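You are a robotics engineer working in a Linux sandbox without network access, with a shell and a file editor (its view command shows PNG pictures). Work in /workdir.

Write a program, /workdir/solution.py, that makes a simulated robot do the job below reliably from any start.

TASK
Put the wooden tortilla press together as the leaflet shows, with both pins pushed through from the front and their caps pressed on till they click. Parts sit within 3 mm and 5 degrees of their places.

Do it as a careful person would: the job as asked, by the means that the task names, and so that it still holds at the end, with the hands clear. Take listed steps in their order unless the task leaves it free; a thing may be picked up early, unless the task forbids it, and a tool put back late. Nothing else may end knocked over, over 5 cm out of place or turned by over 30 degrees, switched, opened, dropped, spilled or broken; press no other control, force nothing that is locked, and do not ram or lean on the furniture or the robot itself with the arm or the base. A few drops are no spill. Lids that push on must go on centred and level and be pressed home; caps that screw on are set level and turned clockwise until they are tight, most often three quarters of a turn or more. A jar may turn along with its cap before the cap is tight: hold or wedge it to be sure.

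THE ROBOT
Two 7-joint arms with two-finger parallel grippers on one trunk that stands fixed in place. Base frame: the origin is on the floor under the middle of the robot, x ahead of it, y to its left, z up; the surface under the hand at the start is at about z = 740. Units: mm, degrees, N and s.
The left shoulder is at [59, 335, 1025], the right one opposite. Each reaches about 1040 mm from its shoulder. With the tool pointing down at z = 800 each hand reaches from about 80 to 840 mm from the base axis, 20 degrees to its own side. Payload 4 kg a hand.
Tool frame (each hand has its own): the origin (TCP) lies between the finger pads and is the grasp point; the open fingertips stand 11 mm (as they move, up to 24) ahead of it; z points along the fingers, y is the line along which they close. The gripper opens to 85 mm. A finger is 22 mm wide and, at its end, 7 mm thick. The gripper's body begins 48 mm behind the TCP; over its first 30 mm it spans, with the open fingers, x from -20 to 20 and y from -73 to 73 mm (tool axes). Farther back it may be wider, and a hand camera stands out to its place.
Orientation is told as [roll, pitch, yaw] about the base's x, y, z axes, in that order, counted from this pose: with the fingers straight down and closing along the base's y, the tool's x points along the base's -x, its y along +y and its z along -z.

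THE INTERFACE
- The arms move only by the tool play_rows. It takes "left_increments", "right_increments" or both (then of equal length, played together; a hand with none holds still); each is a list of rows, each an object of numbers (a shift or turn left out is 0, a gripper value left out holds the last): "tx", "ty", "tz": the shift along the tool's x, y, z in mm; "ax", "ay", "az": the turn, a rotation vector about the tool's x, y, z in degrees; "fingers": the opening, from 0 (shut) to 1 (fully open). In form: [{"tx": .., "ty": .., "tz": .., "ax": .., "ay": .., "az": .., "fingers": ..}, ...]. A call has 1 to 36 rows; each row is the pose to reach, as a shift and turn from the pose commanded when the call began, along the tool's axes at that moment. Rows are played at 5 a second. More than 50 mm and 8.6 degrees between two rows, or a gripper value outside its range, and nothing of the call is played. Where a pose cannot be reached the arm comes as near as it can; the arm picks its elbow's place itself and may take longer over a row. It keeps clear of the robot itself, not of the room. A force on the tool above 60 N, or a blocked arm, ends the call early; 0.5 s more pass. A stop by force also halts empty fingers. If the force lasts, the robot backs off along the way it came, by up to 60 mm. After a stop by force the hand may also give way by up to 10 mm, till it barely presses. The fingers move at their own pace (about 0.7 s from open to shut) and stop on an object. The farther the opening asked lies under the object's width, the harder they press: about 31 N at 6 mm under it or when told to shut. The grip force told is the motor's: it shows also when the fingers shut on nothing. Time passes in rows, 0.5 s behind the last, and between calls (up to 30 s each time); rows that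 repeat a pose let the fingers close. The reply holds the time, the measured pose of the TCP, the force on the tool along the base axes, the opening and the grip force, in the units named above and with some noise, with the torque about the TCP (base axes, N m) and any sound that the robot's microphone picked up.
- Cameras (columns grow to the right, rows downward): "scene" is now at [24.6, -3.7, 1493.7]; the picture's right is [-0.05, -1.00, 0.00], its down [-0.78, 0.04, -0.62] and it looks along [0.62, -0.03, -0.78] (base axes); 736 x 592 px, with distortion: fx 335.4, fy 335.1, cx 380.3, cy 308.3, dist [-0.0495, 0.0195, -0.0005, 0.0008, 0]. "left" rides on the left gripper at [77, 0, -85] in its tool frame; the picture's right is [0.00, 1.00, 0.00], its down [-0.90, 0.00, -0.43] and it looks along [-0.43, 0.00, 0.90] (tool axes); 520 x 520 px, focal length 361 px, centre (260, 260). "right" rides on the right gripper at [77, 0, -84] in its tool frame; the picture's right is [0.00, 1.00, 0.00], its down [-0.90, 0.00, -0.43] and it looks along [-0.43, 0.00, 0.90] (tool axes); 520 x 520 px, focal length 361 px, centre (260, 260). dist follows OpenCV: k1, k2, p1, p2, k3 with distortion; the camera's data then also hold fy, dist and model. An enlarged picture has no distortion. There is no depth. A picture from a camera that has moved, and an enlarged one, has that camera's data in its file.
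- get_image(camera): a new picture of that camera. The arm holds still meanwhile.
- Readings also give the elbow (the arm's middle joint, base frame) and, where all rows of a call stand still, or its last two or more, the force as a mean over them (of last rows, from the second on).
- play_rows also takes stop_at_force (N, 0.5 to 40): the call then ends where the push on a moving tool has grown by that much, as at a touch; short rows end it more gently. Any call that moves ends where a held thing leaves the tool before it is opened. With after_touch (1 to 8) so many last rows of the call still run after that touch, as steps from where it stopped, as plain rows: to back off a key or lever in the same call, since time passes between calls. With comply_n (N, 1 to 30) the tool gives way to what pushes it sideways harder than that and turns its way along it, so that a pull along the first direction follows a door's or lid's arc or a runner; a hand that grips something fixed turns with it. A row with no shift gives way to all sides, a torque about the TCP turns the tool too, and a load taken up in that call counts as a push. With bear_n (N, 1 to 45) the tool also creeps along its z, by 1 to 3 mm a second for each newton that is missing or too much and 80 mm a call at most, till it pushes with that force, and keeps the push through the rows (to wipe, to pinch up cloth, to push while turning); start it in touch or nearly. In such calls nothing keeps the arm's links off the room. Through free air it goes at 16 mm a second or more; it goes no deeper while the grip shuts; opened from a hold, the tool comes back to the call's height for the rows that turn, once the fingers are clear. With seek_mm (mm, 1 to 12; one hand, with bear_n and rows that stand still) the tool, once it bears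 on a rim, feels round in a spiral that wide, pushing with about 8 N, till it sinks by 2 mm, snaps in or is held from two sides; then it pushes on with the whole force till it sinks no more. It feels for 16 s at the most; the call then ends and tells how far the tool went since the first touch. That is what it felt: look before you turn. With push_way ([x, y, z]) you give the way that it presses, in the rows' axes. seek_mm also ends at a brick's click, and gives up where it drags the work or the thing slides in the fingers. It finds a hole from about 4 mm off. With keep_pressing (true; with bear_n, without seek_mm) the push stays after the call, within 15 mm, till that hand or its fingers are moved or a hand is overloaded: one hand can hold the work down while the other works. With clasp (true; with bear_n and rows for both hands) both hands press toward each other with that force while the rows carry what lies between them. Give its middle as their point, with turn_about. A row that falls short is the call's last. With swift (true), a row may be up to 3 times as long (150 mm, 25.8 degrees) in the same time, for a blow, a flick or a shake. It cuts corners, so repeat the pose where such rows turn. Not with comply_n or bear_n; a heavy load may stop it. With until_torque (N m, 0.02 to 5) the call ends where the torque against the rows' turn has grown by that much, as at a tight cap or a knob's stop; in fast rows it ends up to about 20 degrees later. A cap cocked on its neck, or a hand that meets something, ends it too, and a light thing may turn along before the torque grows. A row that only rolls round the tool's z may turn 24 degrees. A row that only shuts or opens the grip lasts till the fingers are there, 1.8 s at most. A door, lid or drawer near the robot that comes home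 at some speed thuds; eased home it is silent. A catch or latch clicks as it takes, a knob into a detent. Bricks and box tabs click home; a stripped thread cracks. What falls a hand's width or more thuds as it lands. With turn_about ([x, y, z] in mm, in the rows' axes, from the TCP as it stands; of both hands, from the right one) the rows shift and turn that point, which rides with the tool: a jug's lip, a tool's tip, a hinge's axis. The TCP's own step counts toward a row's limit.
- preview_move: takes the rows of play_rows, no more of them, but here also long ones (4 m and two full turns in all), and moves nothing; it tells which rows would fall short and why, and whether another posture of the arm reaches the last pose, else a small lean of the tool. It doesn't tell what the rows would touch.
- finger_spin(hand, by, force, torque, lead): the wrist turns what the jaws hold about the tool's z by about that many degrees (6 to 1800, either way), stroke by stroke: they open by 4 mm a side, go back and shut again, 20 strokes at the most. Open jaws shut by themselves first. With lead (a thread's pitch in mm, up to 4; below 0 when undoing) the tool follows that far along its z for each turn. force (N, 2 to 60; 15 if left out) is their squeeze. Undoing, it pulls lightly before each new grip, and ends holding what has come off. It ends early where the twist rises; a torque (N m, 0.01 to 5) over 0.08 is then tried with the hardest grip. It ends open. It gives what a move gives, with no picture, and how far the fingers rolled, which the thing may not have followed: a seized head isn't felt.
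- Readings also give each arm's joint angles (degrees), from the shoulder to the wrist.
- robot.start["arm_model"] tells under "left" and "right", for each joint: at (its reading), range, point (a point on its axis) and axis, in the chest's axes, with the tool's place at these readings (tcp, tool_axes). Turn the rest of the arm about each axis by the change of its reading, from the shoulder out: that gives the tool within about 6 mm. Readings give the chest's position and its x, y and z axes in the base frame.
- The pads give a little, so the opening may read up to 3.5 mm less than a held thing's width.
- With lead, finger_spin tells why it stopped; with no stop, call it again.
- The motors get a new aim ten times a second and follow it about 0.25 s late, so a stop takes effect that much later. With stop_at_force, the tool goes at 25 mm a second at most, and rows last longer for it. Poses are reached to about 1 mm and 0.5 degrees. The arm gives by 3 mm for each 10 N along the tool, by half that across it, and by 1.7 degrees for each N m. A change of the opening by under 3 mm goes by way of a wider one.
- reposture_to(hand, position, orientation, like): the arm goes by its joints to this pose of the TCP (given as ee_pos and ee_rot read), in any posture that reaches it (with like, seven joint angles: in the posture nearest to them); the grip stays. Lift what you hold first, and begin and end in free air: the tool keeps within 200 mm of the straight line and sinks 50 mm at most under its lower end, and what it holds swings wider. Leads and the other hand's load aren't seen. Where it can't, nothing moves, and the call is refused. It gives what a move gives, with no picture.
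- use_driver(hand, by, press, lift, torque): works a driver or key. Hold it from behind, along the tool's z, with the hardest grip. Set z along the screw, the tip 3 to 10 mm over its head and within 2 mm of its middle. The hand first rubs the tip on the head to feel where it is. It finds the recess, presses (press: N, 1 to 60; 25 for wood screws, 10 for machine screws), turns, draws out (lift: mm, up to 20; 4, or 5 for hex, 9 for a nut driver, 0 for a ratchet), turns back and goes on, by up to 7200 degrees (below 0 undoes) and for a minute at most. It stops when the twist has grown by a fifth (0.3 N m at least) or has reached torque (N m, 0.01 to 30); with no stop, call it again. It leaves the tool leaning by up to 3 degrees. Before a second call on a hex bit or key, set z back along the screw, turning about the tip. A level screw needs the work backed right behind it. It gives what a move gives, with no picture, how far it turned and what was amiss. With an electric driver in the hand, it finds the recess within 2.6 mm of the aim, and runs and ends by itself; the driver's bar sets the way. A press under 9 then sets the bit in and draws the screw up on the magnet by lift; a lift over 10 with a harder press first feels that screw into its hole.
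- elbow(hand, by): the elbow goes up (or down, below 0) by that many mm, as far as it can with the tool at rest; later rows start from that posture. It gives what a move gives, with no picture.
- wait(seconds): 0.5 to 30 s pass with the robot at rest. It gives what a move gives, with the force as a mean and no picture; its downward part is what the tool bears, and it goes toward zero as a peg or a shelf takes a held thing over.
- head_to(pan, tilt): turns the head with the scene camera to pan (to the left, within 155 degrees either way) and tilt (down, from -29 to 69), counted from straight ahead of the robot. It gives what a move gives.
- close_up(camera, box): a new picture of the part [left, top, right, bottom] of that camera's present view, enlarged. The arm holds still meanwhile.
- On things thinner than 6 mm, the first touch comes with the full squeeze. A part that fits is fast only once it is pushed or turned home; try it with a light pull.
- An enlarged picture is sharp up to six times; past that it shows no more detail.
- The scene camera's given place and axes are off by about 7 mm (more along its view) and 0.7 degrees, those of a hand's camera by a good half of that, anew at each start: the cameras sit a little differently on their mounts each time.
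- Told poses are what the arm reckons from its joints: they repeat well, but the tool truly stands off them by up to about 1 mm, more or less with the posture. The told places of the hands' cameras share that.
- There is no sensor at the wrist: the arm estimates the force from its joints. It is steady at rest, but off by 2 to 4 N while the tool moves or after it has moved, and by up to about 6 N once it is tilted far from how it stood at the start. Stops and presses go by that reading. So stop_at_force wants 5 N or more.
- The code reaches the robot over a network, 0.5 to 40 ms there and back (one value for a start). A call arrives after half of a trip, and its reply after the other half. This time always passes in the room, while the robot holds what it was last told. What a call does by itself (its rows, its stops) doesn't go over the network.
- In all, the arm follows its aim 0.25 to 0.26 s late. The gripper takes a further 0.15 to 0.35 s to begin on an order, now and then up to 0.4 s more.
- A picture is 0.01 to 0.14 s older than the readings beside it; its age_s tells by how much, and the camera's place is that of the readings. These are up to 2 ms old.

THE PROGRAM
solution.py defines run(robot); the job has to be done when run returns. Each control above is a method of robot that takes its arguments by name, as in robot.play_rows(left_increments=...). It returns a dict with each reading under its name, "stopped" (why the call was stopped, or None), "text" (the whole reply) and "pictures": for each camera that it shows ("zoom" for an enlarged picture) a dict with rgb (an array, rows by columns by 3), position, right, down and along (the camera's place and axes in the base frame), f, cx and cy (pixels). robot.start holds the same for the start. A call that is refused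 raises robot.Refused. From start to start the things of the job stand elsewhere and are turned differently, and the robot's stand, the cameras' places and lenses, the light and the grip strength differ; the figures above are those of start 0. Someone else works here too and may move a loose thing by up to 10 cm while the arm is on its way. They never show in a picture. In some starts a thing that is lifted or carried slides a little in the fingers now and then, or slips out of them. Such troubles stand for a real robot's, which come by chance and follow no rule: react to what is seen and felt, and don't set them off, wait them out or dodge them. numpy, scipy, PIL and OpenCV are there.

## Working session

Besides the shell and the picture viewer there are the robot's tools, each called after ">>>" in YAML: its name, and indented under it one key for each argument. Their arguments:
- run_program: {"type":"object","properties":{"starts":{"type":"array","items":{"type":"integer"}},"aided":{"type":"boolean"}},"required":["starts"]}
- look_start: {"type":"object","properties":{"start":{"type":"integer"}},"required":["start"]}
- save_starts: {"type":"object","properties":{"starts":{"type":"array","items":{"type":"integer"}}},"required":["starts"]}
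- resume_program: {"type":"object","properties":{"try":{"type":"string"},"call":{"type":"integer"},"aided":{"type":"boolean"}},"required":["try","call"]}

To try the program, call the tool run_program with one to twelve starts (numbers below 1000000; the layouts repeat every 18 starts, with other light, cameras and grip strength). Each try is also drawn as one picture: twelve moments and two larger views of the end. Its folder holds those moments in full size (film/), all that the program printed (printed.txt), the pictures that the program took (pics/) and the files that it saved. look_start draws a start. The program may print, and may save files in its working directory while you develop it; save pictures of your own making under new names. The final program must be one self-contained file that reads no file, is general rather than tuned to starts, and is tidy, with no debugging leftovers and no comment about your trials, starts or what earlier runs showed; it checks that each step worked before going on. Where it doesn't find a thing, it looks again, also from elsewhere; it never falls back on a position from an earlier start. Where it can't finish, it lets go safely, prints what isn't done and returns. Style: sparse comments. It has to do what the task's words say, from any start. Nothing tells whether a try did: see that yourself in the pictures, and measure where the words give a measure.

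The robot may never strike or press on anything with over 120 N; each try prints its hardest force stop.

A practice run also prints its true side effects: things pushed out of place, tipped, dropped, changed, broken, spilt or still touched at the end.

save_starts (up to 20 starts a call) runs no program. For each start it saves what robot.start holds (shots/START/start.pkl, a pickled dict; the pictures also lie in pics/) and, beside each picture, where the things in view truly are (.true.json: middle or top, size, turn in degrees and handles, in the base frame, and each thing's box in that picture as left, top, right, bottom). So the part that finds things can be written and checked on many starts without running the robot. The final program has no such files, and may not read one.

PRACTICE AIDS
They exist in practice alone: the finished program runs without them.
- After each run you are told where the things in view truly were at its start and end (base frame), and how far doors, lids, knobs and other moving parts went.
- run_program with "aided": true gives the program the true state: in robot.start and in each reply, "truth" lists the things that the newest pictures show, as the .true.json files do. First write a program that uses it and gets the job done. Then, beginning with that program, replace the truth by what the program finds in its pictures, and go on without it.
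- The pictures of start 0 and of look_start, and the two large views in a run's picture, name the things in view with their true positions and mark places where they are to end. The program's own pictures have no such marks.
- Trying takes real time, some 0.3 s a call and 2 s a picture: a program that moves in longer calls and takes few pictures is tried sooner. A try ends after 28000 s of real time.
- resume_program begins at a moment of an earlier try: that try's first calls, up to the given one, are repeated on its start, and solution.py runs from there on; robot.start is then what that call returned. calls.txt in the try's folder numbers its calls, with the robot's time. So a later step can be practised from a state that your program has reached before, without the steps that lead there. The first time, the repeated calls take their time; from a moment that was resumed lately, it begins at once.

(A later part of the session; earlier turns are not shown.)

>>> run_program:
  starts: [307,309,311,313,315,316,317,318,319,320,321,322]
  aided: true

```text
start 307: the program ran to its end; ended at 838 s after 424 calls; force stops 0; side effects: none; picture: runs/018_start307/film.png
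truly, at the start (base frame, mm): wooden press base middle [607.0, -6.0, 755.0], turned 67.0 degrees; short hinge block middle [660.0, 255.0, 765.0], turned 77.0 degrees; tall lever post middle [467.0, 206.0, 792.0], turned -89.0 degrees; short hinge block middle [413.0, 9.0, 765.0], turned 116.0 degrees; tall lever post middle [557.0, 286.0, 792.0], turned -88.0 degrees; wooden press lid middle [734.0, -413.0, 766.0], turned 121.0 degrees; wooden press lever middle [442.0, 392.0, 753.0], turned -86.0 degrees; wooden hinge pin middle [501.0, -262.0, 761.0], turned -102.0 degrees; wooden hinge pin middle [489.0, -315.0, 761.0], turned -102.0 degrees; pin cap middle [476.0, -374.0, 761.0], turned -102.0 degrees; pin cap middle [465.0, -428.0, 761.0], turned -102.0 degrees; pin rest middle [483.0, -345.0, 750.0], turned -102.0 degrees
truly, at the end (base frame, mm): wooden press base middle [606.0, -5.0, 755.0], turned 67.0 degrees; tall lever post middle [534.0, -99.0, 800.0], turned -113.0 degrees; short hinge block middle [623.0, 112.0, 773.0], turned 67.0 degrees; tall lever post middle [589.0, -122.0, 800.0], turned -113.0 degrees; wooden press lid middle [612.0, 8.0, 796.0], turned -113.0 degrees; wooden press lever middle [612.0, 9.0, 836.0], turned -113.0 degrees; wooden hinge pin middle [647.0, 102.0, 782.0], turned -113.0 degrees; wooden hinge pin middle [558.0, -109.0, 835.0], turned -113.0 degrees; pin cap middle [608.0, -130.0, 835.0], turned -113.0 degrees
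Setback with the back hinge block: the hinge block slipped out of the fingers.
Setback with the lid: the fingers missed the lid.
Setback with the lever: the lever slipped out of the fingers.
The press is assembled.

start 309: the program ran to its end; ended at 918 s after 485 calls; force stops 0; side effects: none; picture: runs/018_start309/film.png
truly, at the start (base frame, mm): wooden press base middle [450.0, -22.0, 755.0], turned -81.0 degrees; short hinge block middle [396.0, 311.0, 765.0], turned 158.0 degrees; tall lever post middle [682.0, 255.0, 792.0], turned -176.0 degrees; short hinge block middle [646.0, 369.0, 765.0], turned -97.0 degrees; tall lever post middle [371.0, 380.0, 792.0], turned -177.0 degrees; wooden press lid middle [622.0, -393.0, 766.0], turned -173.0 degrees; wooden press lever middle [419.0, 228.0, 753.0], turned 174.0 degrees; wooden hinge pin middle [352.0, -268.0, 761.0], turned -76.0 degrees; wooden hinge pin middle [365.0, -321.0, 761.0], turned -76.0 degrees; pin cap middle [379.0, -380.0, 761.0], turned -76.0 degrees; pin cap middle [392.0, -433.0, 761.0], turned -76.0 degrees; pin rest middle [372.0, -350.0, 750.0], turned -76.0 degrees; leaflet middle [756.0, -65.0, 873.0], turned -89.0 degrees
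truly, at the end (base frame, mm): wooden press base middle [450.0, -22.0, 755.0], turned -82.0 degrees; short hinge block middle [404.0, 87.0, 773.0], turned 99.0 degrees; tall lever post middle [496.0, -131.0, 800.0], turned 98.0 degrees; tall lever post middle [437.0, -140.0, 800.0], turned -82.0 degrees; wooden press lid middle [449.0, -8.0, 796.0], turned -81.0 degrees; wooden press lever middle [449.0, -7.0, 836.0], turned -82.0 degrees; wooden hinge pin middle [429.0, 90.0, 782.0], turned -81.0 degrees; wooden hinge pin middle [462.0, -136.0, 835.0], turned -81.0 degrees; pin cap middle [484.0, 98.0, 782.0], turned -81.0 degrees; pin cap middle [517.0, -127.0, 835.0], turned -81.0 degrees
Setback with the back lever post: the lever post slipped out of the fingers.
Setback while clearing: the left hand did not get there: stopped in row 1 (left hand): the held thing left the tool; the commanded pose is now the measured one.
Setback with the lid: the lid slipped out of the fingers.
Setback with the hinge pin: pretended jam.
Setback with the lever: the lever slipped out of the fingers.
The press is assembled.

start 311: the program ran to its end; ended at 925 s after 470 calls; force stops 0; side effects: none; picture: runs/018_start311/film.png
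truly, at the start (base frame, mm): wooden press base middle [614.0, -87.0, 755.0], turned 4.0 degrees; short hinge block middle [436.0, -83.0, 765.0], turned 98.0 degrees; tall lever post middle [598.0, 419.0, 792.0], turned -171.0 degrees; short hinge block middle [532.0, 388.0, 765.0], turned 146.0 degrees; tall lever post middle [796.0, 255.0, 792.0], turned 62.0 degrees; wooden press lid middle [742.0, -442.0, 766.0], turned -16.0 degrees; wooden press lever middle [582.0, 114.0, 753.0], turned -27.0 degrees; wooden hinge pin middle [503.0, -316.0, 761.0], turned -83.0 degrees; wooden hinge pin middle [510.0, -371.0, 761.0], turned -83.0 degrees; pin cap middle [517.0, -431.0, 761.0], turned -83.0 degrees; pin cap middle [524.0, -485.0, 761.0], turned -83.0 degrees; pin rest middle [514.0, -401.0, 750.0], turned -83.0 degrees
truly, at the end (base frame, mm): wooden press base middle [612.0, -87.0, 755.0], turned 4.0 degrees; short hinge block middle [728.0, -109.0, 773.0], turned 4.0 degrees; tall lever post middle [500.0, -124.0, 800.0], turned -177.0 degrees; short hinge block middle [724.0, -49.0, 773.0], turned -176.0 degrees; tall lever post middle [496.0, -64.0, 800.0], turned 4.0 degrees; wooden press lid middle [626.0, -86.0, 796.0], turned -177.0 degrees; wooden press lever middle [628.0, -87.0, 836.0], turned -177.0 degrees; wooden hinge pin middle [498.0, -90.0, 835.0], turned -176.0 degrees; wooden hinge pin middle [726.0, -75.0, 782.0], turned -176.0 degrees; pin cap middle [729.0, -130.0, 782.0], turned -176.0 degrees; pin cap middle [502.0, -145.0, 835.0], turned -176.0 degrees
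Setback with the back hinge block: the hinge block slipped out of the fingers.
Setback with the front hinge block: the hinge block slipped out of the fingers.
Setback with the back lever post: the lever post slipped out of the fingers.
Setback with the hinge cap: the cap slipped out of the fingers.
Setback while clearing: the right hand did not get there: stopped in row 5 (right hand): the held thing left the tool; the commanded pose is now the measured one.
Setback with the hinge cap: the fingers missed the cap.
Setback with the lever cap: the cap slipped out of the fingers.
Setback while clearing: the right hand did not get there: stopped in row 5 (right hand): the held thing left the tool; the commanded pose is now the measured one.
The press is assembled.

start 313: the program ran to its end; ended at 822 s after 406 calls; force stops 0; side effects: none; picture: runs/018_start313/film.png
truly, at the start (base frame, mm): wooden press base middle [498.0, -84.0, 755.0], turned -90.0 degrees; short hinge block middle [581.0, 406.0, 765.0], turned 77.0 degrees; tall lever post middle [494.0, 119.0, 792.0], turned -69.0 degrees; short hinge block middle [434.0, 206.0, 765.0], turned -173.0 degrees; tall lever post middle [357.0, 82.0, 792.0], turned 78.0 degrees; wooden press lid middle [621.0, -384.0, 766.0], turned 97.0 degrees; wooden press lever middle [278.0, 121.0, 753.0], turned 89.0 degrees; wooden hinge pin middle [398.0, -323.0, 761.0], turned -108.0 degrees; wooden hinge pin middle [381.0, -375.0, 761.0], turned -108.0 degrees; pin cap middle [362.0, -432.0, 761.0], turned -108.0 degrees; pin cap middle [345.0, -485.0, 761.0], turned -108.0 degrees; leaflet middle [741.0, 31.0, 873.0], turned -90.0 degrees; pin rest middle [372.0, -403.0, 750.0], turned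 -108.0 degrees
truly, at the end (base frame, mm): wooden press base middle [497.0, -84.0, 755.0], turned -89.0 degrees; short hinge block middle [526.0, 31.0, 773.0], turned -89.0 degrees; tall lever post middle [468.0, -198.0, 800.0], turned -90.0 degrees; short hinge block middle [466.0, 30.0, 773.0], turned 90.0 degrees; tall lever post middle [529.0, -198.0, 800.0], turned 90.0 degrees; wooden press lid middle [497.0, -69.0, 796.0], turned -89.0 degrees; wooden press lever middle [497.0, -69.0, 836.0], turned -90.0 degrees; wooden hinge pin middle [492.0, 31.0, 782.0], turned -90.0 degrees; wooden hinge pin middle [494.0, -198.0, 835.0], turned -90.0 degrees; pin cap middle [547.0, 31.0, 782.0], turned 90.0 degrees; pin cap middle [549.0, -198.0, 835.0], turned -90.0 degrees
Setback with the back hinge block: the hinge block slipped out of the fingers.
Setback with the hinge cap: the cap slipped out of the fingers.
The press is assembled.

start 315: the program ran to its end; ended at 1396 s after 666 calls; force stops 0; side effects: none; picture: runs/018_start315/film.png
truly, at the start (base frame, mm): wooden press base middle [741.0, -104.0, 755.0], turned -102.0 degrees; short hinge block middle [614.0, 195.0, 765.0], turned 137.0 degrees; tall lever post middle [673.0, 263.0, 792.0], turned -162.0 degrees; short hinge block middle [836.0, 392.0, 765.0], turned -135.0 degrees; tall lever post middle [530.0, 258.0, 792.0], turned -148.0 degrees; wooden press lid middle [765.0, -417.0, 766.0], turned -20.0 degrees; wooden press lever middle [658.0, 115.0, 753.0], turned -5.0 degrees; wooden hinge pin middle [555.0, -275.0, 761.0], turned -90.0 degrees; wooden hinge pin middle [555.0, -330.0, 761.0], turned -90.0 degrees; pin cap middle [555.0, -391.0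, 761.0], turned -90.0 degrees; pin cap middle [555.0, -446.0, 761.0], turned -90.0 degrees; pin rest middle [555.0, -360.0, 750.0], turned -90.0 degrees
truly, at the end (base frame, mm): wooden press base middle [677.0, -93.0, 755.0], turned -97.0 degrees; short hinge block middle [722.0, 17.0, 773.0], turned -97.0 degrees; tall lever post middle [633.0, -203.0, 800.0], turned -97.0 degrees; short hinge block middle [662.0, 25.0, 773.0], turned -98.0 degrees; tall lever post middle [692.0, -211.0, 800.0], turned 83.0 degrees; wooden press lid middle [679.0, -78.0, 796.0], turned -98.0 degrees; wooden press lever middle [678.0, -78.0, 836.0], turned -97.0 degrees; wooden hinge pin middle [688.0, 22.0, 782.0], turned -97.0 degrees; wooden hinge pin middle [658.0, -206.0, 835.0], turned -97.0 degrees; pin cap middle [742.0, 14.0, 782.0], turned -97.0 degrees; pin cap middle [713.0, -213.0, 835.0], turned -97.0 degrees
Setback with the back hinge block: the hinge block slipped out of the fingers.
Setback with the back hinge block: the hinge block slipped out of the fingers.
Setback while clearing: the right hand did not get there: stopped in row 2 (right hand): the held thing left the tool; the commanded pose is now the measured one.
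Setback with the back hinge block: the hinge block slipped out of the fingers.
Setback while clearing: the right hand did not get there: stopped in row 3 (right hand): the held thing left the tool; the commanded pose is now the measured one.
Setback with the back hinge block: the fingers missed the hinge block.
Setback with the front hinge block: the hinge block slipped out of the fingers.
Setback with the back lever post: the lever post slipped out of the fingers.
Setback with the hinge pin: the pin slipped out of the fingers.
Setback with the hinge cap: the base is not where it was.
Setback with the lever: the lever slipped out of the fingers.
Setback with the lever pin: pretended jam.
The press is assembled.

start 316: the program ran to its end; ended at 916 s after 429 calls; force stops 0; side effects: none; picture: runs/018_start316/film.png
truly, at the start (base frame, mm): wooden press base middle [426.0, 69.0, 755.0], turned -180.0 degrees; short hinge block middle [588.0, 324.0, 765.0], turned -27.0 degrees; tall lever post middle [525.0, 217.0, 792.0], turned 52.0 degrees; short hinge block middle [525.0, 271.0, 765.0], turned 178.0 degrees; tall lever post middle [470.0, 413.0, 792.0], turned -73.0 degrees; wooden press lid middle [561.0, -218.0, 766.0], turned 84.0 degrees; wooden press lever middle [361.0, 347.0, 753.0], turned -76.0 degrees; wooden hinge pin middle [360.0, -170.0, 761.0], turned -93.0 degrees; wooden hinge pin middle [358.0, -225.0, 761.0], turned -93.0 degrees; pin cap middle [355.0, -285.0, 761.0], turned -93.0 degrees; pin cap middle [352.0, -340.0, 761.0], turned -93.0 degrees; leaflet middle [836.0, -4.0, 873.0], turned -95.0 degrees; pin rest middle [356.0, -255.0, 750.0], turned -93.0 degrees
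truly, at the end (base frame, mm): wooden press base middle [425.0, 69.0, 755.0], turned -180.0 degrees; short hinge block middle [540.0, 39.0, 773.0], turned 0.0 degrees; tall lever post middle [311.0, 98.0, 800.0], turned -180.0 degrees; short hinge block middle [540.0, 99.0, 773.0], turned -180.0 degrees; tall lever post middle [311.0, 38.0, 800.0], turned 0.0 degrees; wooden press lid middle [440.0, 68.0, 796.0], turned -180.0 degrees; wooden press lever middle [441.0, 68.0, 836.0], turned 180.0 degrees; wooden hinge pin middle [540.0, 73.0, 782.0], turned -180.0 degrees; wooden hinge pin middle [311.0, 72.0, 835.0], turned -180.0 degrees; pin cap middle [541.0, 18.0, 782.0], turned -180.0 degrees; pin cap middle [311.0, 17.0, 835.0], turned -180.0 degrees
Setback with the front lever post: the lever post slipped out of the fingers.
Setback with the lid: the lid slipped out of the fingers.
Setback with the lever pin: the pin slipped out of the fingers.
The press is assembled.

start 317: the program ran to its end; ended at 1453 s after 645 calls; force stops 0; side effects: press cap1 on the floor; picture: runs/018_start317/film.png
truly, at the start (base frame, mm): wooden press base middle [649.0, -64.0, 755.0], turned 106.0 degrees; short hinge block middle [544.0, 265.0, 765.0], turned 17.0 degrees; tall lever post middle [753.0, 264.0, 792.0], turned 146.0 degrees; short hinge block middle [761.0, 380.0, 765.0], turned 59.0 degrees; tall lever post middle [607.0, 253.0, 792.0], turned -4.0 degrees; wooden press lid middle [805.0, -417.0, 766.0], turned 98.0 degrees; wooden press lever middle [640.0, 173.0, 753.0], turned 166.0 degrees; wooden hinge pin middle [548.0, -284.0, 761.0], turned -75.0 degrees; wooden hinge pin middle [562.0, -337.0, 761.0], turned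 -75.0 degrees; pin cap middle [578.0, -396.0, 761.0], turned -75.0 degrees; pin cap middle [592.0, -449.0, 761.0], turned -75.0 degrees; pin rest middle [570.0, -366.0, 750.0], turned -75.0 degrees
truly, at the end (base frame, mm): wooden press base middle [649.0, -63.0, 755.0], turned 106.0 degrees; short hinge block middle [589.0, 39.0, 773.0], turned -74.0 degrees; tall lever post middle [709.0, -165.0, 800.0], turned 106.0 degrees; tall lever post middle [651.0, -181.0, 800.0], turned -75.0 degrees; wooden press lid middle [645.0, -49.0, 796.0], turned -74.0 degrees; wooden press lever middle [645.0, -48.0, 836.0], turned -74.0 degrees; wooden hinge pin middle [614.0, 46.0, 782.0], turned -74.0 degrees; wooden hinge pin middle [676.0, -174.0, 836.0], turned -75.0 degrees; pin cap middle [667.0, 61.0, 782.0], turned -74.0 degrees
Setback with the hinge cap: the cap slipped out of the fingers.
Setback with the lever: the lever slipped out of the fingers.
Setback with the lever cap: the cap slipped out of the fingers.
A cap was not found.
Setback with the lever cap: there is no cap in sight.
A cap was not found.
Setback with the lever cap: there is no cap in sight.
A cap was not found.
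Setback with the lever cap: there is no cap in sight.
A cap was not found.
Setback with the lever cap: there is no cap in sight.
A cap was not found.
Setback with the lever cap: there is no cap in sight.
A cap was not found.
Setback with the lever cap: there is no cap in sight.
A cap was not found.
Setback with the lever cap: there is no cap in sight.
A cap was not found.
Setback with the lever cap: there is no cap in sight.
Not done: lever cap.

start 318: the program ran to its end; ended at 957 s after 490 calls; force stops 0; side effects: none; picture: runs/018_start318/film.png
truly, at the start (base frame, mm): wooden press base middle [642.0, -121.0, 755.0], turned 12.0 degrees; short hinge block middle [478.0, 340.0, 765.0], turned 153.0 degrees; tall lever post middle [590.0, 128.0, 792.0], turned -141.0 degrees; short hinge block middle [438.0, 168.0, 765.0], turned 151.0 degrees; tall lever post middle [690.0, 92.0, 792.0], turned 147.0 degrees; wooden press lid middle [751.0, -430.0, 766.0], turned 141.0 degrees; wooden press lever middle [628.0, 330.0, 753.0], turned -100.0 degrees; wooden hinge pin middle [523.0, -291.0, 761.0], turned -94.0 degrees; wooden hinge pin middle [519.0, -346.0, 761.0], turned -94.0 degrees; pin cap middle [515.0, -406.0, 761.0], turned -94.0 degrees; pin cap middle [511.0, -461.0, 761.0], turned -94.0 degrees; pin rest middle [517.0, -375.0, 750.0], turned -94.0 degrees
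truly, at the end (base frame, mm): wooden press base middle [640.0, -121.0, 755.0], turned 12.0 degrees; short hinge block middle [746.0, -68.0, 773.0], turned 12.0 degrees; tall lever post middle [534.0, -174.0, 800.0], turned 11.0 degrees; short hinge block middle [759.0, -127.0, 773.0], turned 12.0 degrees; tall lever post middle [522.0, -115.0, 800.0], turned -168.0 degrees; wooden press lid middle [654.0, -118.0, 796.0], turned -168.0 degrees; wooden press lever middle [656.0, -119.0, 836.0], turned -168.0 degrees; wooden hinge pin middle [751.0, -94.0, 782.0], turned -168.0 degrees; wooden hinge pin middle [527.0, -140.0, 835.0], turned -168.0 degrees; pin cap middle [763.0, -148.0, 782.0], turned -168.0 degrees; pin cap middle [539.0, -194.0, 835.0], turned -168.0 degrees
Setback with the back hinge block: the hinge block slipped out of the fingers.
Setback with the front lever post: the lever post slipped out of the fingers.
Setback with the lid: the lid slipped out of the fingers.
Setback with the lid: the lid slipped out of the fingers.
Setback with the hinge cap: the cap slipped out of the fingers.
The press is assembled.

start 319: the program ran to its end; ended at 1102 s after 566 calls; force stops 0; side effects: none; picture: runs/018_start319/film.png
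truly, at the start (base frame, mm): wooden press base middle [684.0, 70.0, 755.0], turned -76.0 degrees; short hinge block middle [411.0, -74.0, 765.0], turned -32.0 degrees; tall lever post middle [421.0, 232.0, 792.0], turned 96.0 degrees; short hinge block middle [667.0, 263.0, 765.0], turned -148.0 degrees; tall lever post middle [503.0, 280.0, 792.0], turned -79.0 degrees; wooden press lid middle [699.0, -364.0, 766.0], turned -10.0 degrees; wooden press lever middle [503.0, 100.0, 753.0], turned 97.0 degrees; wooden hinge pin middle [487.0, -225.0, 761.0], turned -95.0 degrees; wooden hinge pin middle [482.0, -279.0, 761.0], turned -95.0 degrees; pin cap middle [476.0, -340.0, 761.0], turned -95.0 degrees; pin cap middle [471.0, -394.0, 761.0], turned -95.0 degrees; pin rest middle [479.0, -309.0, 750.0], turned -95.0 degrees
truly, at the end (base frame, mm): wooden press base middle [685.0, 69.0, 755.0], turned -76.0 degrees; short hinge block middle [628.0, 173.0, 773.0], turned 104.0 degrees; tall lever post middle [683.0, -49.0, 800.0], turned 104.0 degrees; short hinge block middle [686.0, 187.0, 773.0], turned -76.0 degrees; tall lever post middle [742.0, -35.0, 800.0], turned -76.0 degrees; wooden press lid middle [681.0, 82.0, 796.0], turned -77.0 degrees; wooden press lever middle [681.0, 84.0, 836.0], turned -76.0 degrees; wooden hinge pin middle [653.0, 179.0, 782.0], turned -76.0 degrees; wooden hinge pin middle [708.0, -43.0, 835.0], turned -77.0 degrees; pin cap middle [706.0, 192.0, 782.0], turned -76.0 degrees; pin cap middle [762.0, -30.0, 835.0], turned -77.0 degrees
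Setback with the front hinge block: the hinge block slipped out of the fingers.
Setback with the hinge pin: pretended jam.
Setback with the lever: the left hand did not get there: out of reach.
The press is assembled.

start 320: the program ran to its end; ended at 1098 s after 535 calls; force stops 0; side effects: none; picture: runs/018_start320/film.png
truly, at the start (base frame, mm): wooden press base middle [585.0, -6.0, 755.0], turned 4.0 degrees; short hinge block middle [417.0, 270.0, 765.0], turned -80.0 degrees; tall lever post middle [722.0, 302.0, 792.0], turned -118.0 degrees; short hinge block middle [567.0, 553.0, 765.0], turned 103.0 degrees; tall lever post middle [578.0, 488.0, 792.0], turned 106.0 degrees; wooden press lid middle [795.0, -324.0, 766.0], turned 152.0 degrees; wooden press lever middle [544.0, 313.0, 753.0], turned 114.0 degrees; wooden hinge pin middle [475.0, -167.0, 761.0], turned -104.0 degrees; wooden hinge pin middle [462.0, -221.0, 761.0], turned -104.0 degrees; pin cap middle [448.0, -279.0, 761.0], turned -104.0 degrees; pin cap middle [435.0, -333.0, 761.0], turned -104.0 degrees; pin rest middle [455.0, -250.0, 750.0], turned -104.0 degrees
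truly, at the end (base frame, mm): wooden press base middle [585.0, -6.0, 755.0], turned 4.0 degrees; short hinge block middle [697.0, 31.0, 773.0], turned -176.0 degrees; tall lever post middle [469.0, 16.0, 800.0], turned 3.0 degrees; short hinge block middle [701.0, -29.0, 773.0], turned -176.0 degrees; tall lever post middle [473.0, -44.0, 800.0], turned 4.0 degrees; wooden press lid middle [599.0, -6.0, 796.0], turned -176.0 degrees; wooden press lever middle [601.0, -7.0, 836.0], turned -177.0 degrees; wooden hinge pin middle [452.0, -186.0, 758.0], turned -148.0 degrees; wooden hinge pin middle [699.0, 5.0, 782.0], turned -176.0 degrees; pin cap middle [703.0, -49.0, 782.0], turned -176.0 degrees; pin cap middle [435.0, -333.0, 761.0], turned -104.0 degrees
Setback with the back lever post: the lever post slipped out of the fingers.
Setback with the lid: the fingers missed the lid.
Setback with the hinge pin: the pin slipped out of the fingers.
A pin was not found.
Setback with the hinge pin: pretended jam.
Not done: lever pin, lever cap.

start 321: the program ran to its end; ended at 799 s after 412 calls; force stops 0; side effects: none; picture: runs/018_start321/film.png
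truly, at the start (base frame, mm): wooden press base middle [484.0, 11.0, 755.0], turned -31.0 degrees; short hinge block middle [332.0, 357.0, 765.0], turned -44.0 degrees; tall lever post middle [294.0, 411.0, 792.0], turned -133.0 degrees; short hinge block middle [284.0, 178.0, 765.0], turned 86.0 degrees; tall lever post middle [535.0, 320.0, 792.0], turned 80.0 degrees; wooden press lid middle [616.0, -357.0, 766.0], turned -75.0 degrees; wooden press lever middle [462.0, 243.0, 753.0], turned 176.0 degrees; wooden hinge pin middle [332.0, -196.0, 761.0], turned -89.0 degrees; wooden hinge pin middle [333.0, -251.0, 761.0], turned -89.0 degrees; pin cap middle [333.0, -312.0, 761.0], turned -89.0 degrees; pin cap middle [334.0, -367.0, 761.0], turned -89.0 degrees; pin rest middle [333.0, -281.0, 750.0], turned -89.0 degrees; leaflet middle [838.0, 24.0, 873.0], turned -88.0 degrees
truly, at the end (base frame, mm): wooden press base middle [484.0, 11.0, 755.0], turned -31.0 degrees; short hinge block middle [401.0, 95.0, 773.0], turned -31.0 degrees; tall lever post middle [597.0, -23.0, 800.0], turned -31.0 degrees; short hinge block middle [371.0, 45.0, 773.0], turned -31.0 degrees; tall lever post middle [566.0, -74.0, 800.0], turned 149.0 degrees; wooden press lid middle [471.0, 18.0, 796.0], turned -31.0 degrees; wooden press lever middle [470.0, 18.0, 836.0], turned -31.0 degrees; wooden hinge pin middle [384.0, 66.0, 782.0], turned -31.0 degrees; wooden hinge pin middle [579.0, -52.0, 835.0], turned -31.0 degrees; pin cap middle [412.0, 113.0, 782.0], turned -31.0 degrees; pin cap middle [607.0, -5.0, 835.0], turned -31.0 degrees
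Setback with the front hinge block: the hinge block slipped out of the fingers.
The press is assembled.

start 322: the program ran to its end; ended at 804 s after 412 calls; force stops 0; side effects: none; picture: runs/018_start322/film.png
truly, at the start (base frame, mm): wooden press base middle [469.0, 14.0, 755.0], turned 97.0 degrees; short hinge block middle [455.0, 404.0, 765.0], turned 158.0 degrees; tall lever post middle [574.0, 390.0, 792.0], turned 44.0 degrees; short hinge block middle [534.0, 336.0, 765.0], turned 30.0 degrees; tall lever post middle [280.0, 120.0, 792.0], turned -75.0 degrees; wooden press lid middle [578.0, -291.0, 766.0], turned -29.0 degrees; wooden press lever middle [441.0, 253.0, 753.0], turned 7.0 degrees; wooden hinge pin middle [361.0, -207.0, 761.0], turned -95.0 degrees; wooden hinge pin middle [356.0, -261.0, 761.0], turned -95.0 degrees; pin cap middle [351.0, -322.0, 761.0], turned -95.0 degrees; pin cap middle [346.0, -376.0, 761.0], turned -95.0 degrees; pin rest middle [353.0, -291.0, 750.0], turned -95.0 degrees; leaflet middle [780.0, 101.0, 873.0], turned -101.0 degrees
truly, at the end (base frame, mm): wooden press base middle [469.0, 13.0, 755.0], turned 97.0 degrees; short hinge block middle [486.0, 130.0, 773.0], turned -83.0 degrees; tall lever post middle [513.0, -97.0, 800.0], turned -83.0 degrees; short hinge block middle [426.0, 123.0, 773.0], turned -83.0 degrees; tall lever post middle [453.0, -104.0, 800.0], turned -83.0 degrees; wooden press lid middle [467.0, 27.0, 796.0], turned -83.0 degrees; wooden press lever middle [468.0, 28.0, 836.0], turned -84.0 degrees; wooden hinge pin middle [452.0, 126.0, 782.0], turned -83.0 degrees; wooden hinge pin middle [479.0, -101.0, 835.0], turned -83.0 degrees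; pin cap middle [506.0, 133.0, 782.0], turned -83.0 degrees; pin cap middle [533.0, -95.0, 835.0], turned -83.0 degrees
Setback with the hinge pin: pretended jam.
The press is assembled.
```

```bash
cd /workdir; ls; ls dev; wc -l dev/*.py; ls tries 2>/dev/null | tail -30
```

```text
dev
pics
runs
shots
solution.py
start0
a_geo.py
b_parts.py
build.py
c_search.py
c_vis.py
col.py
d_kin.py
e_hand.py
f_bench.py
fake.py
g_plan.py
gset.py
h_job.py
lib.py
lib0.py
meas1.py
meas2.py
meas3.py
old
pv.py
sh.py
sl.sh
st.py
t_edge.py
t_fall.py
t_kin.py
t_plan.py
t_search.py
t_slide.py
t_survey.py
t_trim.py
tools.py
x_bot.py
x_collect.py
x_exp.py
x_extra.py
x_log.py
xb.sh
   192 dev/a_geo.py
   136 dev/b_parts.py
    15 dev/build.py
   111 dev/c_search.py
   170 dev/c_vis.py
    33 dev/col.py
   103 dev/d_kin.py
   180 dev/e_hand.py
   401 dev/f_bench.py
    15 dev/fake.py
   380 dev/g_plan.py
    35 dev/gset.py
   655 dev/h_job.py
    19 dev/lib.py
    57 dev/lib0.py
    25 dev/meas1.py
    63 dev/meas2.py
    28 dev/meas3.py
    16 dev/pv.py
    11 dev/sh.py
    22 dev/st.py
    30 dev/t_edge.py
    32 dev/t_fall.py
    22 dev/t_kin.py
    26 dev/t_plan.py
    32 dev/t_search.py
    37 dev/t_slide.py
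    20 dev/t_survey.py
    12 dev/t_trim.py
    18 dev/tools.py
    54 dev/x_bot.py
    20 dev/x_collect.py
    21 dev/x_exp.py
    58 dev/x_extra.py
    84 dev/x_log.py
  3133 total
```

```bash
cd /workdir/dev; cat a_geo.py b_parts.py
```

```text
"""Assembles the wooden tortilla press: blocks, posts, lid, pin, cap, lever, pin, cap."""
import copy
import functools
import itertools
import re
from collections import Counter, namedtuple

import cv2
import numpy as np
from scipy.spatial import ConvexHull
from scipy.spatial.distance import cdist
from scipy.spatial.transform import Rotation

HANDS = ("left", "right")
X, Y, Z = np.eye(3)


# ---------------------------------------------------------------- rigid motions

def shift(x=0.0, y=0.0, z=0.0):
    T = np.eye(4)
    T[:3, 3] = x, y, z
    return T


def turn(axis, degrees=1.0):
    T = np.eye(4)
    T[:3, :3] = cv2.Rodrigues(np.radians(np.multiply(axis, degrees)))[0]
    return T


def nudge(v):
    return shift(*v[:3]) @ turn(v[3:])


def about(point, motion):
    return shift(*point) @ motion @ shift(*-np.asarray(point))


def inv(T):
    out = np.eye(4)
    out[:3, :3] = T[:3, :3].T
    out[:3, 3] = -T[:3, :3].T @ T[:3, 3]
    return out


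def carry(T, points):
    return np.asarray(points, float) @ T[:3, :3].T + T[:3, 3]


def step_between(A, B):
    """Shift (mm) and rotation vector (degrees) from A to B, in A's axes."""
    D = inv(A) @ B
    return np.r_[D[:3, 3], np.degrees(Rotation.from_matrix(D[:3, :3]).as_rotvec())]


def apart(A, B):
    v = step_between(A, B)
    return np.linalg.norm(v[:3]), np.linalg.norm(v[3:])


def tween(poses, mm, degrees=6.0):
    """Poses on straight lines from the first of these through the others, without the first."""
    out = []
    for A, B in itertools.pairwise(poses):
        v = step_between(A, B)
        count = int(max(np.linalg.norm(v[:3]) / mm, np.linalg.norm(v[3:]) / degrees)) + 1
        out += [A @ nudge(v * (i + 1) / count) for i in range(count)]
    return out


def heading(v):
    return np.degrees(np.arctan2(v[1], v[0]))


def unit(v):
    return v / np.maximum(np.linalg.norm(v, axis=-1, keepdims=True), 1e-12)


DOWN = turn(Y, 180)


# ---------------------------------------------------------------- shapes

class Solid:
    """A convex body with its faces and edges."""

    def __init__(self, points):
        self.points = np.asarray(points, float)
        hull = ConvexHull(self.points)
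        self.planes = hull.equations[np.unique(hull.equations.round(4), axis=0, return_index=True)[1]]
        ends, normals = [], []
        for a, (corners, around) in enumerate(zip(hull.simplices, hull.neighbors)):
            for k, b in enumerate(around):
                na, nb = hull.equations[a, :3], hull.equations[b, :3]
                if a < b and na @ nb < 0.9999:
                    ends.append(self.points[np.delete(corners, k)])
                    normals.append((na, nb))
        self.ends, self.normals = np.array(ends), np.array(normals)
        self.sharp = (self.normals[:, 0] * self.normals[:, 1]).sum(1) < 0.5
        self.middle = (self.points.min(0) + self.points.max(0)) / 2
        self.radius = np.linalg.norm(self.points - self.middle, axis=1).max()

    def gap(self, points):
        return (points @ self.planes[:, :3].T + self.planes[:, 3]).max(-1)

    def hides(self, points, eye, margin):
        start = points @ self.planes[:, :3].T + self.planes[:, 3] - margin
        rate = (eye - points) @ self.planes[:, :3].T
        t = -start / np.where(np.abs(rate) < 1e-9, 1e-9, rate)
        enter = np.where(rate < 0, t, 0).max(1)
        leave = np.where(rate >= 0, t, 1).min(1)
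        return np.maximum(enter, 0) < leave


def along(ends, spacing):
    """Evenly spread points on segments, and the segment of each."""
    span = ends[:, 1] - ends[:, 0]
    count = np.maximum(1, np.round(np.linalg.norm(span, axis=1) / spacing)).astype(int)
    which = np.repeat(np.arange(len(ends)), count)
    t = (np.arange(len(which)) - np.repeat(np.cumsum(count) - count, count) + 0.5) / count[which]
    return ends[which, 0] + span[which] * t[:, None], which


def thinned(points, spacing):
    return points[np.unique((points / spacing).round(), axis=0, return_index=True)[1]]


class Shape:
    """A union of convex bodies; rims are outlines of holes, each with its face's normal."""

    def __init__(self, solids, rims=()):
        self.solids = [s if isinstance(s, Solid) else Solid(s) for s in solids]
        self.corners = np.vstack([s.points for s in self.solids])
        ends = [s.ends for s in self.solids]
        normals = [s.normals for s in self.solids]
        sharp = [s.sharp for s in self.solids]
        for loop, normal in rims:
            ends.append(np.stack([loop, np.roll(loop, 1, 0)], 1))
            normals.append(np.tile(normal, (len(loop), 2, 1)))
            sharp.append(np.ones(len(loop), bool))
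        self.ends, self.normals, self.sharp = np.vstack(ends), np.vstack(normals), np.hstack(sharp)
        self.low, self.high = self.corners.min(0), self.corners.max(0)
        self.middle = (self.low + self.high) / 2
        self.radius = np.linalg.norm(self.corners - self.middle, axis=1).max()
        wire = np.vstack([self.corners, along(np.vstack([s.ends for s in self.solids]), 4.0)[0]])
        self.wire = np.vstack([thinned(wire, 2.5), *(s.middle for s in self.solids)])
        self.sketch = thinned(wire, 14)

    def gap(self, points):
        return np.min([s.gap(points) for s in self.solids], 0)


def clearance(a, A, b, B, enough=15.0):
    """The gap between two shapes at these poses, as far as it is under `enough`."""
    D = inv(B) @ A
    if np.linalg.norm(carry(D, a.middle) - b.middle) > a.radius + b.radius + enough:
        return enough
    for one, other, T in ((a, b, D), (b, a, inv(D))):
        points = carry(T, one.wire)
        points = points[((points > other.low - enough) & (points < other.high + enough)).all(1)]
        if len(points):
            enough = min(enough, other.gap(points).min())
    return enough


def box(x, y, z):
    return np.array(list(itertools.product(x, y, z)), float)


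def circle(radius, start=0, stop=360, count=24):
    a = np.radians(np.linspace(start, stop, count, endpoint=stop - start < 360))
    return radius * np.c_[np.cos(a), np.sin(a)]


def slab(profile, *sides):
    """An (x, z) profile at each of these y."""
    return np.array([(x, y, z) for x, z in profile for y in sides], float)


def lathe(profile):
    """An (x, radius) profile spun about x."""
    return np.array([(x, y, z) for x, r in profile for y, z in circle(r)], float)


def rod(radius, *heights):
    return np.array([(x, y, z) for x, y in circle(radius, count=12) for z in heights])


def bore(half, radius):
    return [(slab(circle(radius), side * half), side * Y) for side in (-1, 1)]



# ---------------------------------------------------------------- the robot's own shape

def fingertip(width):
    return 11 + 13 * np.sqrt(1 - (min(width, 85) / 85.5) ** 2)


@functools.cache
def gripper(width):
    """Pads, their links and the palm in the tool's axes, at an opening in whole mm."""
    tip, w = fingertip(width), width / 2
    pad = box((-11, 11), (w, w + 7), (tip - 38, tip))
    back = np.vstack([box((-8, 8), (w + 6, w + 8), (tip - 17,)), box((-8, 8), (w + 6, w + 20), (tip - 44,))])
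    inner = np.vstack([box((-20, 20), (w + 1, w + 15), (tip - 39,)), box((-20, 20), (7, 20), (-77,))])
    outer = np.vstack([box((-14, 14), (w + 8, w + 31), (tip - 45,)), box((-14, 14), (30, 68 + w / 8), (-58, -90))])
    fingers = [part * (1, side, 1) for part in (pad, back, inner, outer) for side in (-1, 1)]
    return Shape(fingers + [np.vstack([box((-12, 12), (-20, 20), (-48,)), box((-20, 20), (-20, 20), (-55, -78))])])


def hand_balls(width, load=None):
    """Balls (x, y, z, radius) that roughly fill the hand and trace a (shape, pose) load."""
    w = width / 2
    paired = [(0, w + 4, fingertip(width) - 10, 13), (0, w + 12, -18, 23), (0, 46 + w / 4, -58, 32), (58, 24, -155, 33)]
    single = [(0, 0, -80, 42), (0, 0, -120, 44), (76, 0, -97, 28), (-44, 0, -95, 28)]
    wrist = [(0, 0, z, 50) for z in range(-160, -320, -50)]
    held = [(*point, 3) for point in carry(load[1], load[0].sketch)] if load else []
    return np.array(paired + [(x, -y, z, r) for x, y, z, r in paired] + single + wrist + held, float)


OPEN_PADS = Shape([box((10.95, 11), (side * 44.2, side * 49.35), (-26, 8.05)) for side in (-1, 1)])
WRIST = Shape([rod(39, -62, -142), rod(47, -142, -310), box((40, 97), (-16, 16), (-116, -78)),
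               box((0, 86), (-47, 47), (-172, -138)), box((-58, -38), (-15, 15), (-118, -72))])
UPPER_ARM, FOREARM = Shape([rod(58, -55, 475)]), Shape([rod(52, -50, 364)])
TRUNK = Shape([box((-100, 140), (-420, 420), (800, 895)), box((-100, 110), (-90, 90), (895, 1560))])


# ---------------------------------------------------------------- the things of the job, in mm

TABLE = 740.0
MORTISE_X, MORTISE_Y = 114.3, 30.0
SAME = np.eye(4)


class Grip:
    """The tool's pose in a part's axes; `lead` is the first of the grips that come at the part the same way."""

    def __init__(self, pose, width, cost=0.0, lead=None):
        self.pose, self.width, self.cost, self.lead = pose, width, cost, lead or self


def grips(axis, width, spots, angles=range(0, 360, 15)):
    """Grips that close along an axis of a part, from many angles, at each (point, depth, cost) spot."""
    out = []
    for angle, side in itertools.product(angles, (0, 180)):
        way, lead = turn(axis, angle) @ turn(Z, heading(axis) - 90) @ DOWN @ turn(Z, side), None
        for point, depth, cost in spots:
            out.append(Grip(shift(*point) @ way @ shift(0, 0, depth - fingertip(width)), width, cost, lead))
            lead = out[-1].lead
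    return out


class Kind:
    """A sort of thing: how it looks, can lie and can be held; `key` marks the end to watch while it is fitted."""

    def __init__(self, name, shape, paints, alike=(), lyings=(SAME,), grips=(), key=None, marks=()):
        self.name, self.shape, self.lyings, self.grips, self.key = name, shape, lyings, grips, key
        self.pieces = list(zip(shape.solids, paints.split())) + list(marks)
        self.alike = [SAME, *alike]
        self.round = len(alike) > 1


def upright(name, foot, holds):
    body = slab([*circle(14.9, 0, 180, 13), (-14.9, 1.5 - foot), (14.9, 1.5 - foot)], -8.9, 8.9)
    shape = Shape([np.vstack([body, box((-13.5, 13.5), (-7.5, 7.5), (-foot,))])], bore(8.9, 5.75))
    return Kind(name, shape, "dark", [turn(Z, 180)], [SAME, turn(Y, 90), turn(X, 90)], holds,
                box((-15, 15), (-9, 9), (2 - foot,)))


def round_spots(*xs):
    return [((x, 0, 0), depth, cost + 0.1 * i) for i, x in enumerate(xs) for depth, cost in ((8, 0), (5.5, 0.1), (3, 0.6))]


# Bored parts have their origin in the bore, which runs along y; pins and caps point along x.
MORTISES = [(box((-15.5, 15.5), (-9.5, 9.5), (0,))[[0, 1, 3, 2]] + centre, Z)
            for centre in box((-MORTISE_X, MORTISE_X), (-MORTISE_Y, MORTISE_Y), (0,))]
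BASE = Kind("base", Shape([box((-145, 145), (-79.9, 79.9), (-30, 0))], MORTISES), "wood", [turn(Z, 180)])
BLOCK = upright("hinge block", 34.3,
                grips(Y, 18, [((0, 0, 0), 9, 0), ((0, 0, 0), 5.5, 0.1), ((0, 0, 0), 2, 0.4), ((0, 0, -12), 5, 0.4)])
                + grips(X, 30, [((0, 0, 0), 9.5, 0.9), ((0, 0, -14), 6, 0.5), ((0, 0, -14), -1.5, 0.9)]))
POST = upright("lever post", 88.3,
               grips(Y, 18, [((0, 0, -8), 11, 0), ((0, 0, -8), 6, 0.1), ((0, 0, -16), 2, 0.4)])
               + grips(X, 30, [((0, 0, -10), 11, 0.3), ((0, 0, -16), 5, 0.4), ((0, 0, -16), -1.5, 0.8)]))
LID = Kind("lid", Shape([box((40, 212), (-79.9, 79.9), (-12, 12)),
                         slab([*circle(12, 90, 270, 13), (40, -12), (40, 12)], -20, 20),
                         slab([(50, 12), (65, 40.5), (185, 40.5), (200, 12)], -16, 16)], bore(20, 5.5)),
           "wood wood dark", key=box((0,), (-20, 20), (12,)),
           grips=grips(Y, 32, [((120, 0, 28), 13, 0), ((120, 0, 28), 8, 0.1), ((120, 0, 30), 6, 0.5)], range(-60, 61, 10)))
LEVER = Kind("lever", Shape([slab([*circle(12.9, 90, 270, 13), (183, -12.9), (183, 12.9)], -19.8, 19.8),
                             lathe([(183, 9.7), (250, 12.5), (266, 11.5), (272, 7)])], bore(19.8, 5.5)),
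             "wood wood", [turn(X, 180)], [SAME, turn(X, 90)],
             grips(Y, 40, [((110, 0, 0), 10, 0), ((110, 0, 0), 6, 0.1), ((110, 0, 0), 3, 0.5)])
             + [Grip(turn(X, roll) @ grip.pose, grip.width, grip.cost)
                for grip in grips(Y, 21, [((202, 0, 0), 4.5, 9)], (-15, 0, 15)) for roll in (60, 120, 240, 300)],
             box((0,), (-20, 20), (-13, 13)))
ROLLS = [turn(X, angle) for angle in range(15, 360, 15)]
PIN = Kind("pin", Shape([lathe([(-22, 9), (-20, 11), (-2, 11), (0, 9)]), lathe([(0, 5), (89, 5), (92, 3)])]),
           "pale pale", ROLLS, [turn(Y, 3.8), turn(Y, -90)],
           grips(Y, 22, round_spots(-14, -16.5, -19), range(-75, 76, 15)), lathe([(89, 5)])[::4])
CAP = Kind("cap", Shape([lathe([(0, 11), (18, 11), (21, 7.8)])], [(lathe([(0, 6.5)]), -X)]),
           "red", ROLLS, [SAME, turn(Y, 90), turn(Y, -90)],
           grips(Y, 22, [*round_spots(13.5, 16), ((6, 0, 0), 1, 1.2)], range(-75, 76, 15)), lathe([(-13, 5.5)])[::4])
SHALLOW_GRIPS = grips(Y, 22, [((11, 0, 0), 0.2, 0)], [0])
CRADLES = {PIN: [shift(-35, 85, 21), shift(-35, 30, 21)], CAP: [shift(-10.5, -30.5, 21), shift(-10.5, -85.5, 21)]}
REST = Kind("pin rest", Shape([box((-62.5, 62.5), (-110, 110), (0, 10))]), "pale",
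            marks=[(Solid(carry(T, CAP.shape.corners)), "red") for T in CRADLES[CAP]])
LEAFLET = Kind("leaflet", Shape([slab([(-96.5, 0), (0, 265), (96.5, 0)], -210, 210)]), "any", [turn(Z, 180)])

# Where the parts go, in the leaflet's order and the base's axes: the front is -y. `way` leads out of the seat,
# and the part is gauged at the point of it that has the number `hover`.
Seat = namedtuple("Seat", "name kind pose way hover")
HINGE, PIVOT = shift(-MORTISE_X, 0, 12.2), shift(MORTISE_X, 0, 66.2)
CAP_DEPTH = 78.5
PINNED_BY = {"lid": "hinge pin", "lever": "lever pin"}


def pinning(name, joint):
    pin = joint @ shift(0, -39, 0) @ turn(Z, 90)
    return [Seat(name + " pin", PIN, pin, ((0, -102, 0), (0, -104, 25)), 0),
            Seat(name + " cap", CAP, pin @ shift(CAP_DEPTH), ((0, 22, 0), (0, 26, 25)), 0)]


SEATS = [*(Seat(f"{side} {kind.name}", kind, shift(0, y, 0) @ joint, ((0, 0, 31),), 0)
           for kind, joint in ((BLOCK, HINGE), (POST, PIVOT)) for side, y in (("back", MORTISE_Y), ("front", -MORTISE_Y))),
         Seat("lid", LID, HINGE, ((-7, 0, 2), (-7, 0, 33), (-12, 0, 86)), 1), *pinning("hinge", HINGE),
         Seat("lever", LEVER, PIVOT @ turn(Z, 180), ((0, 0, 34),), 0), *pinning("lever", PIVOT)]
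```

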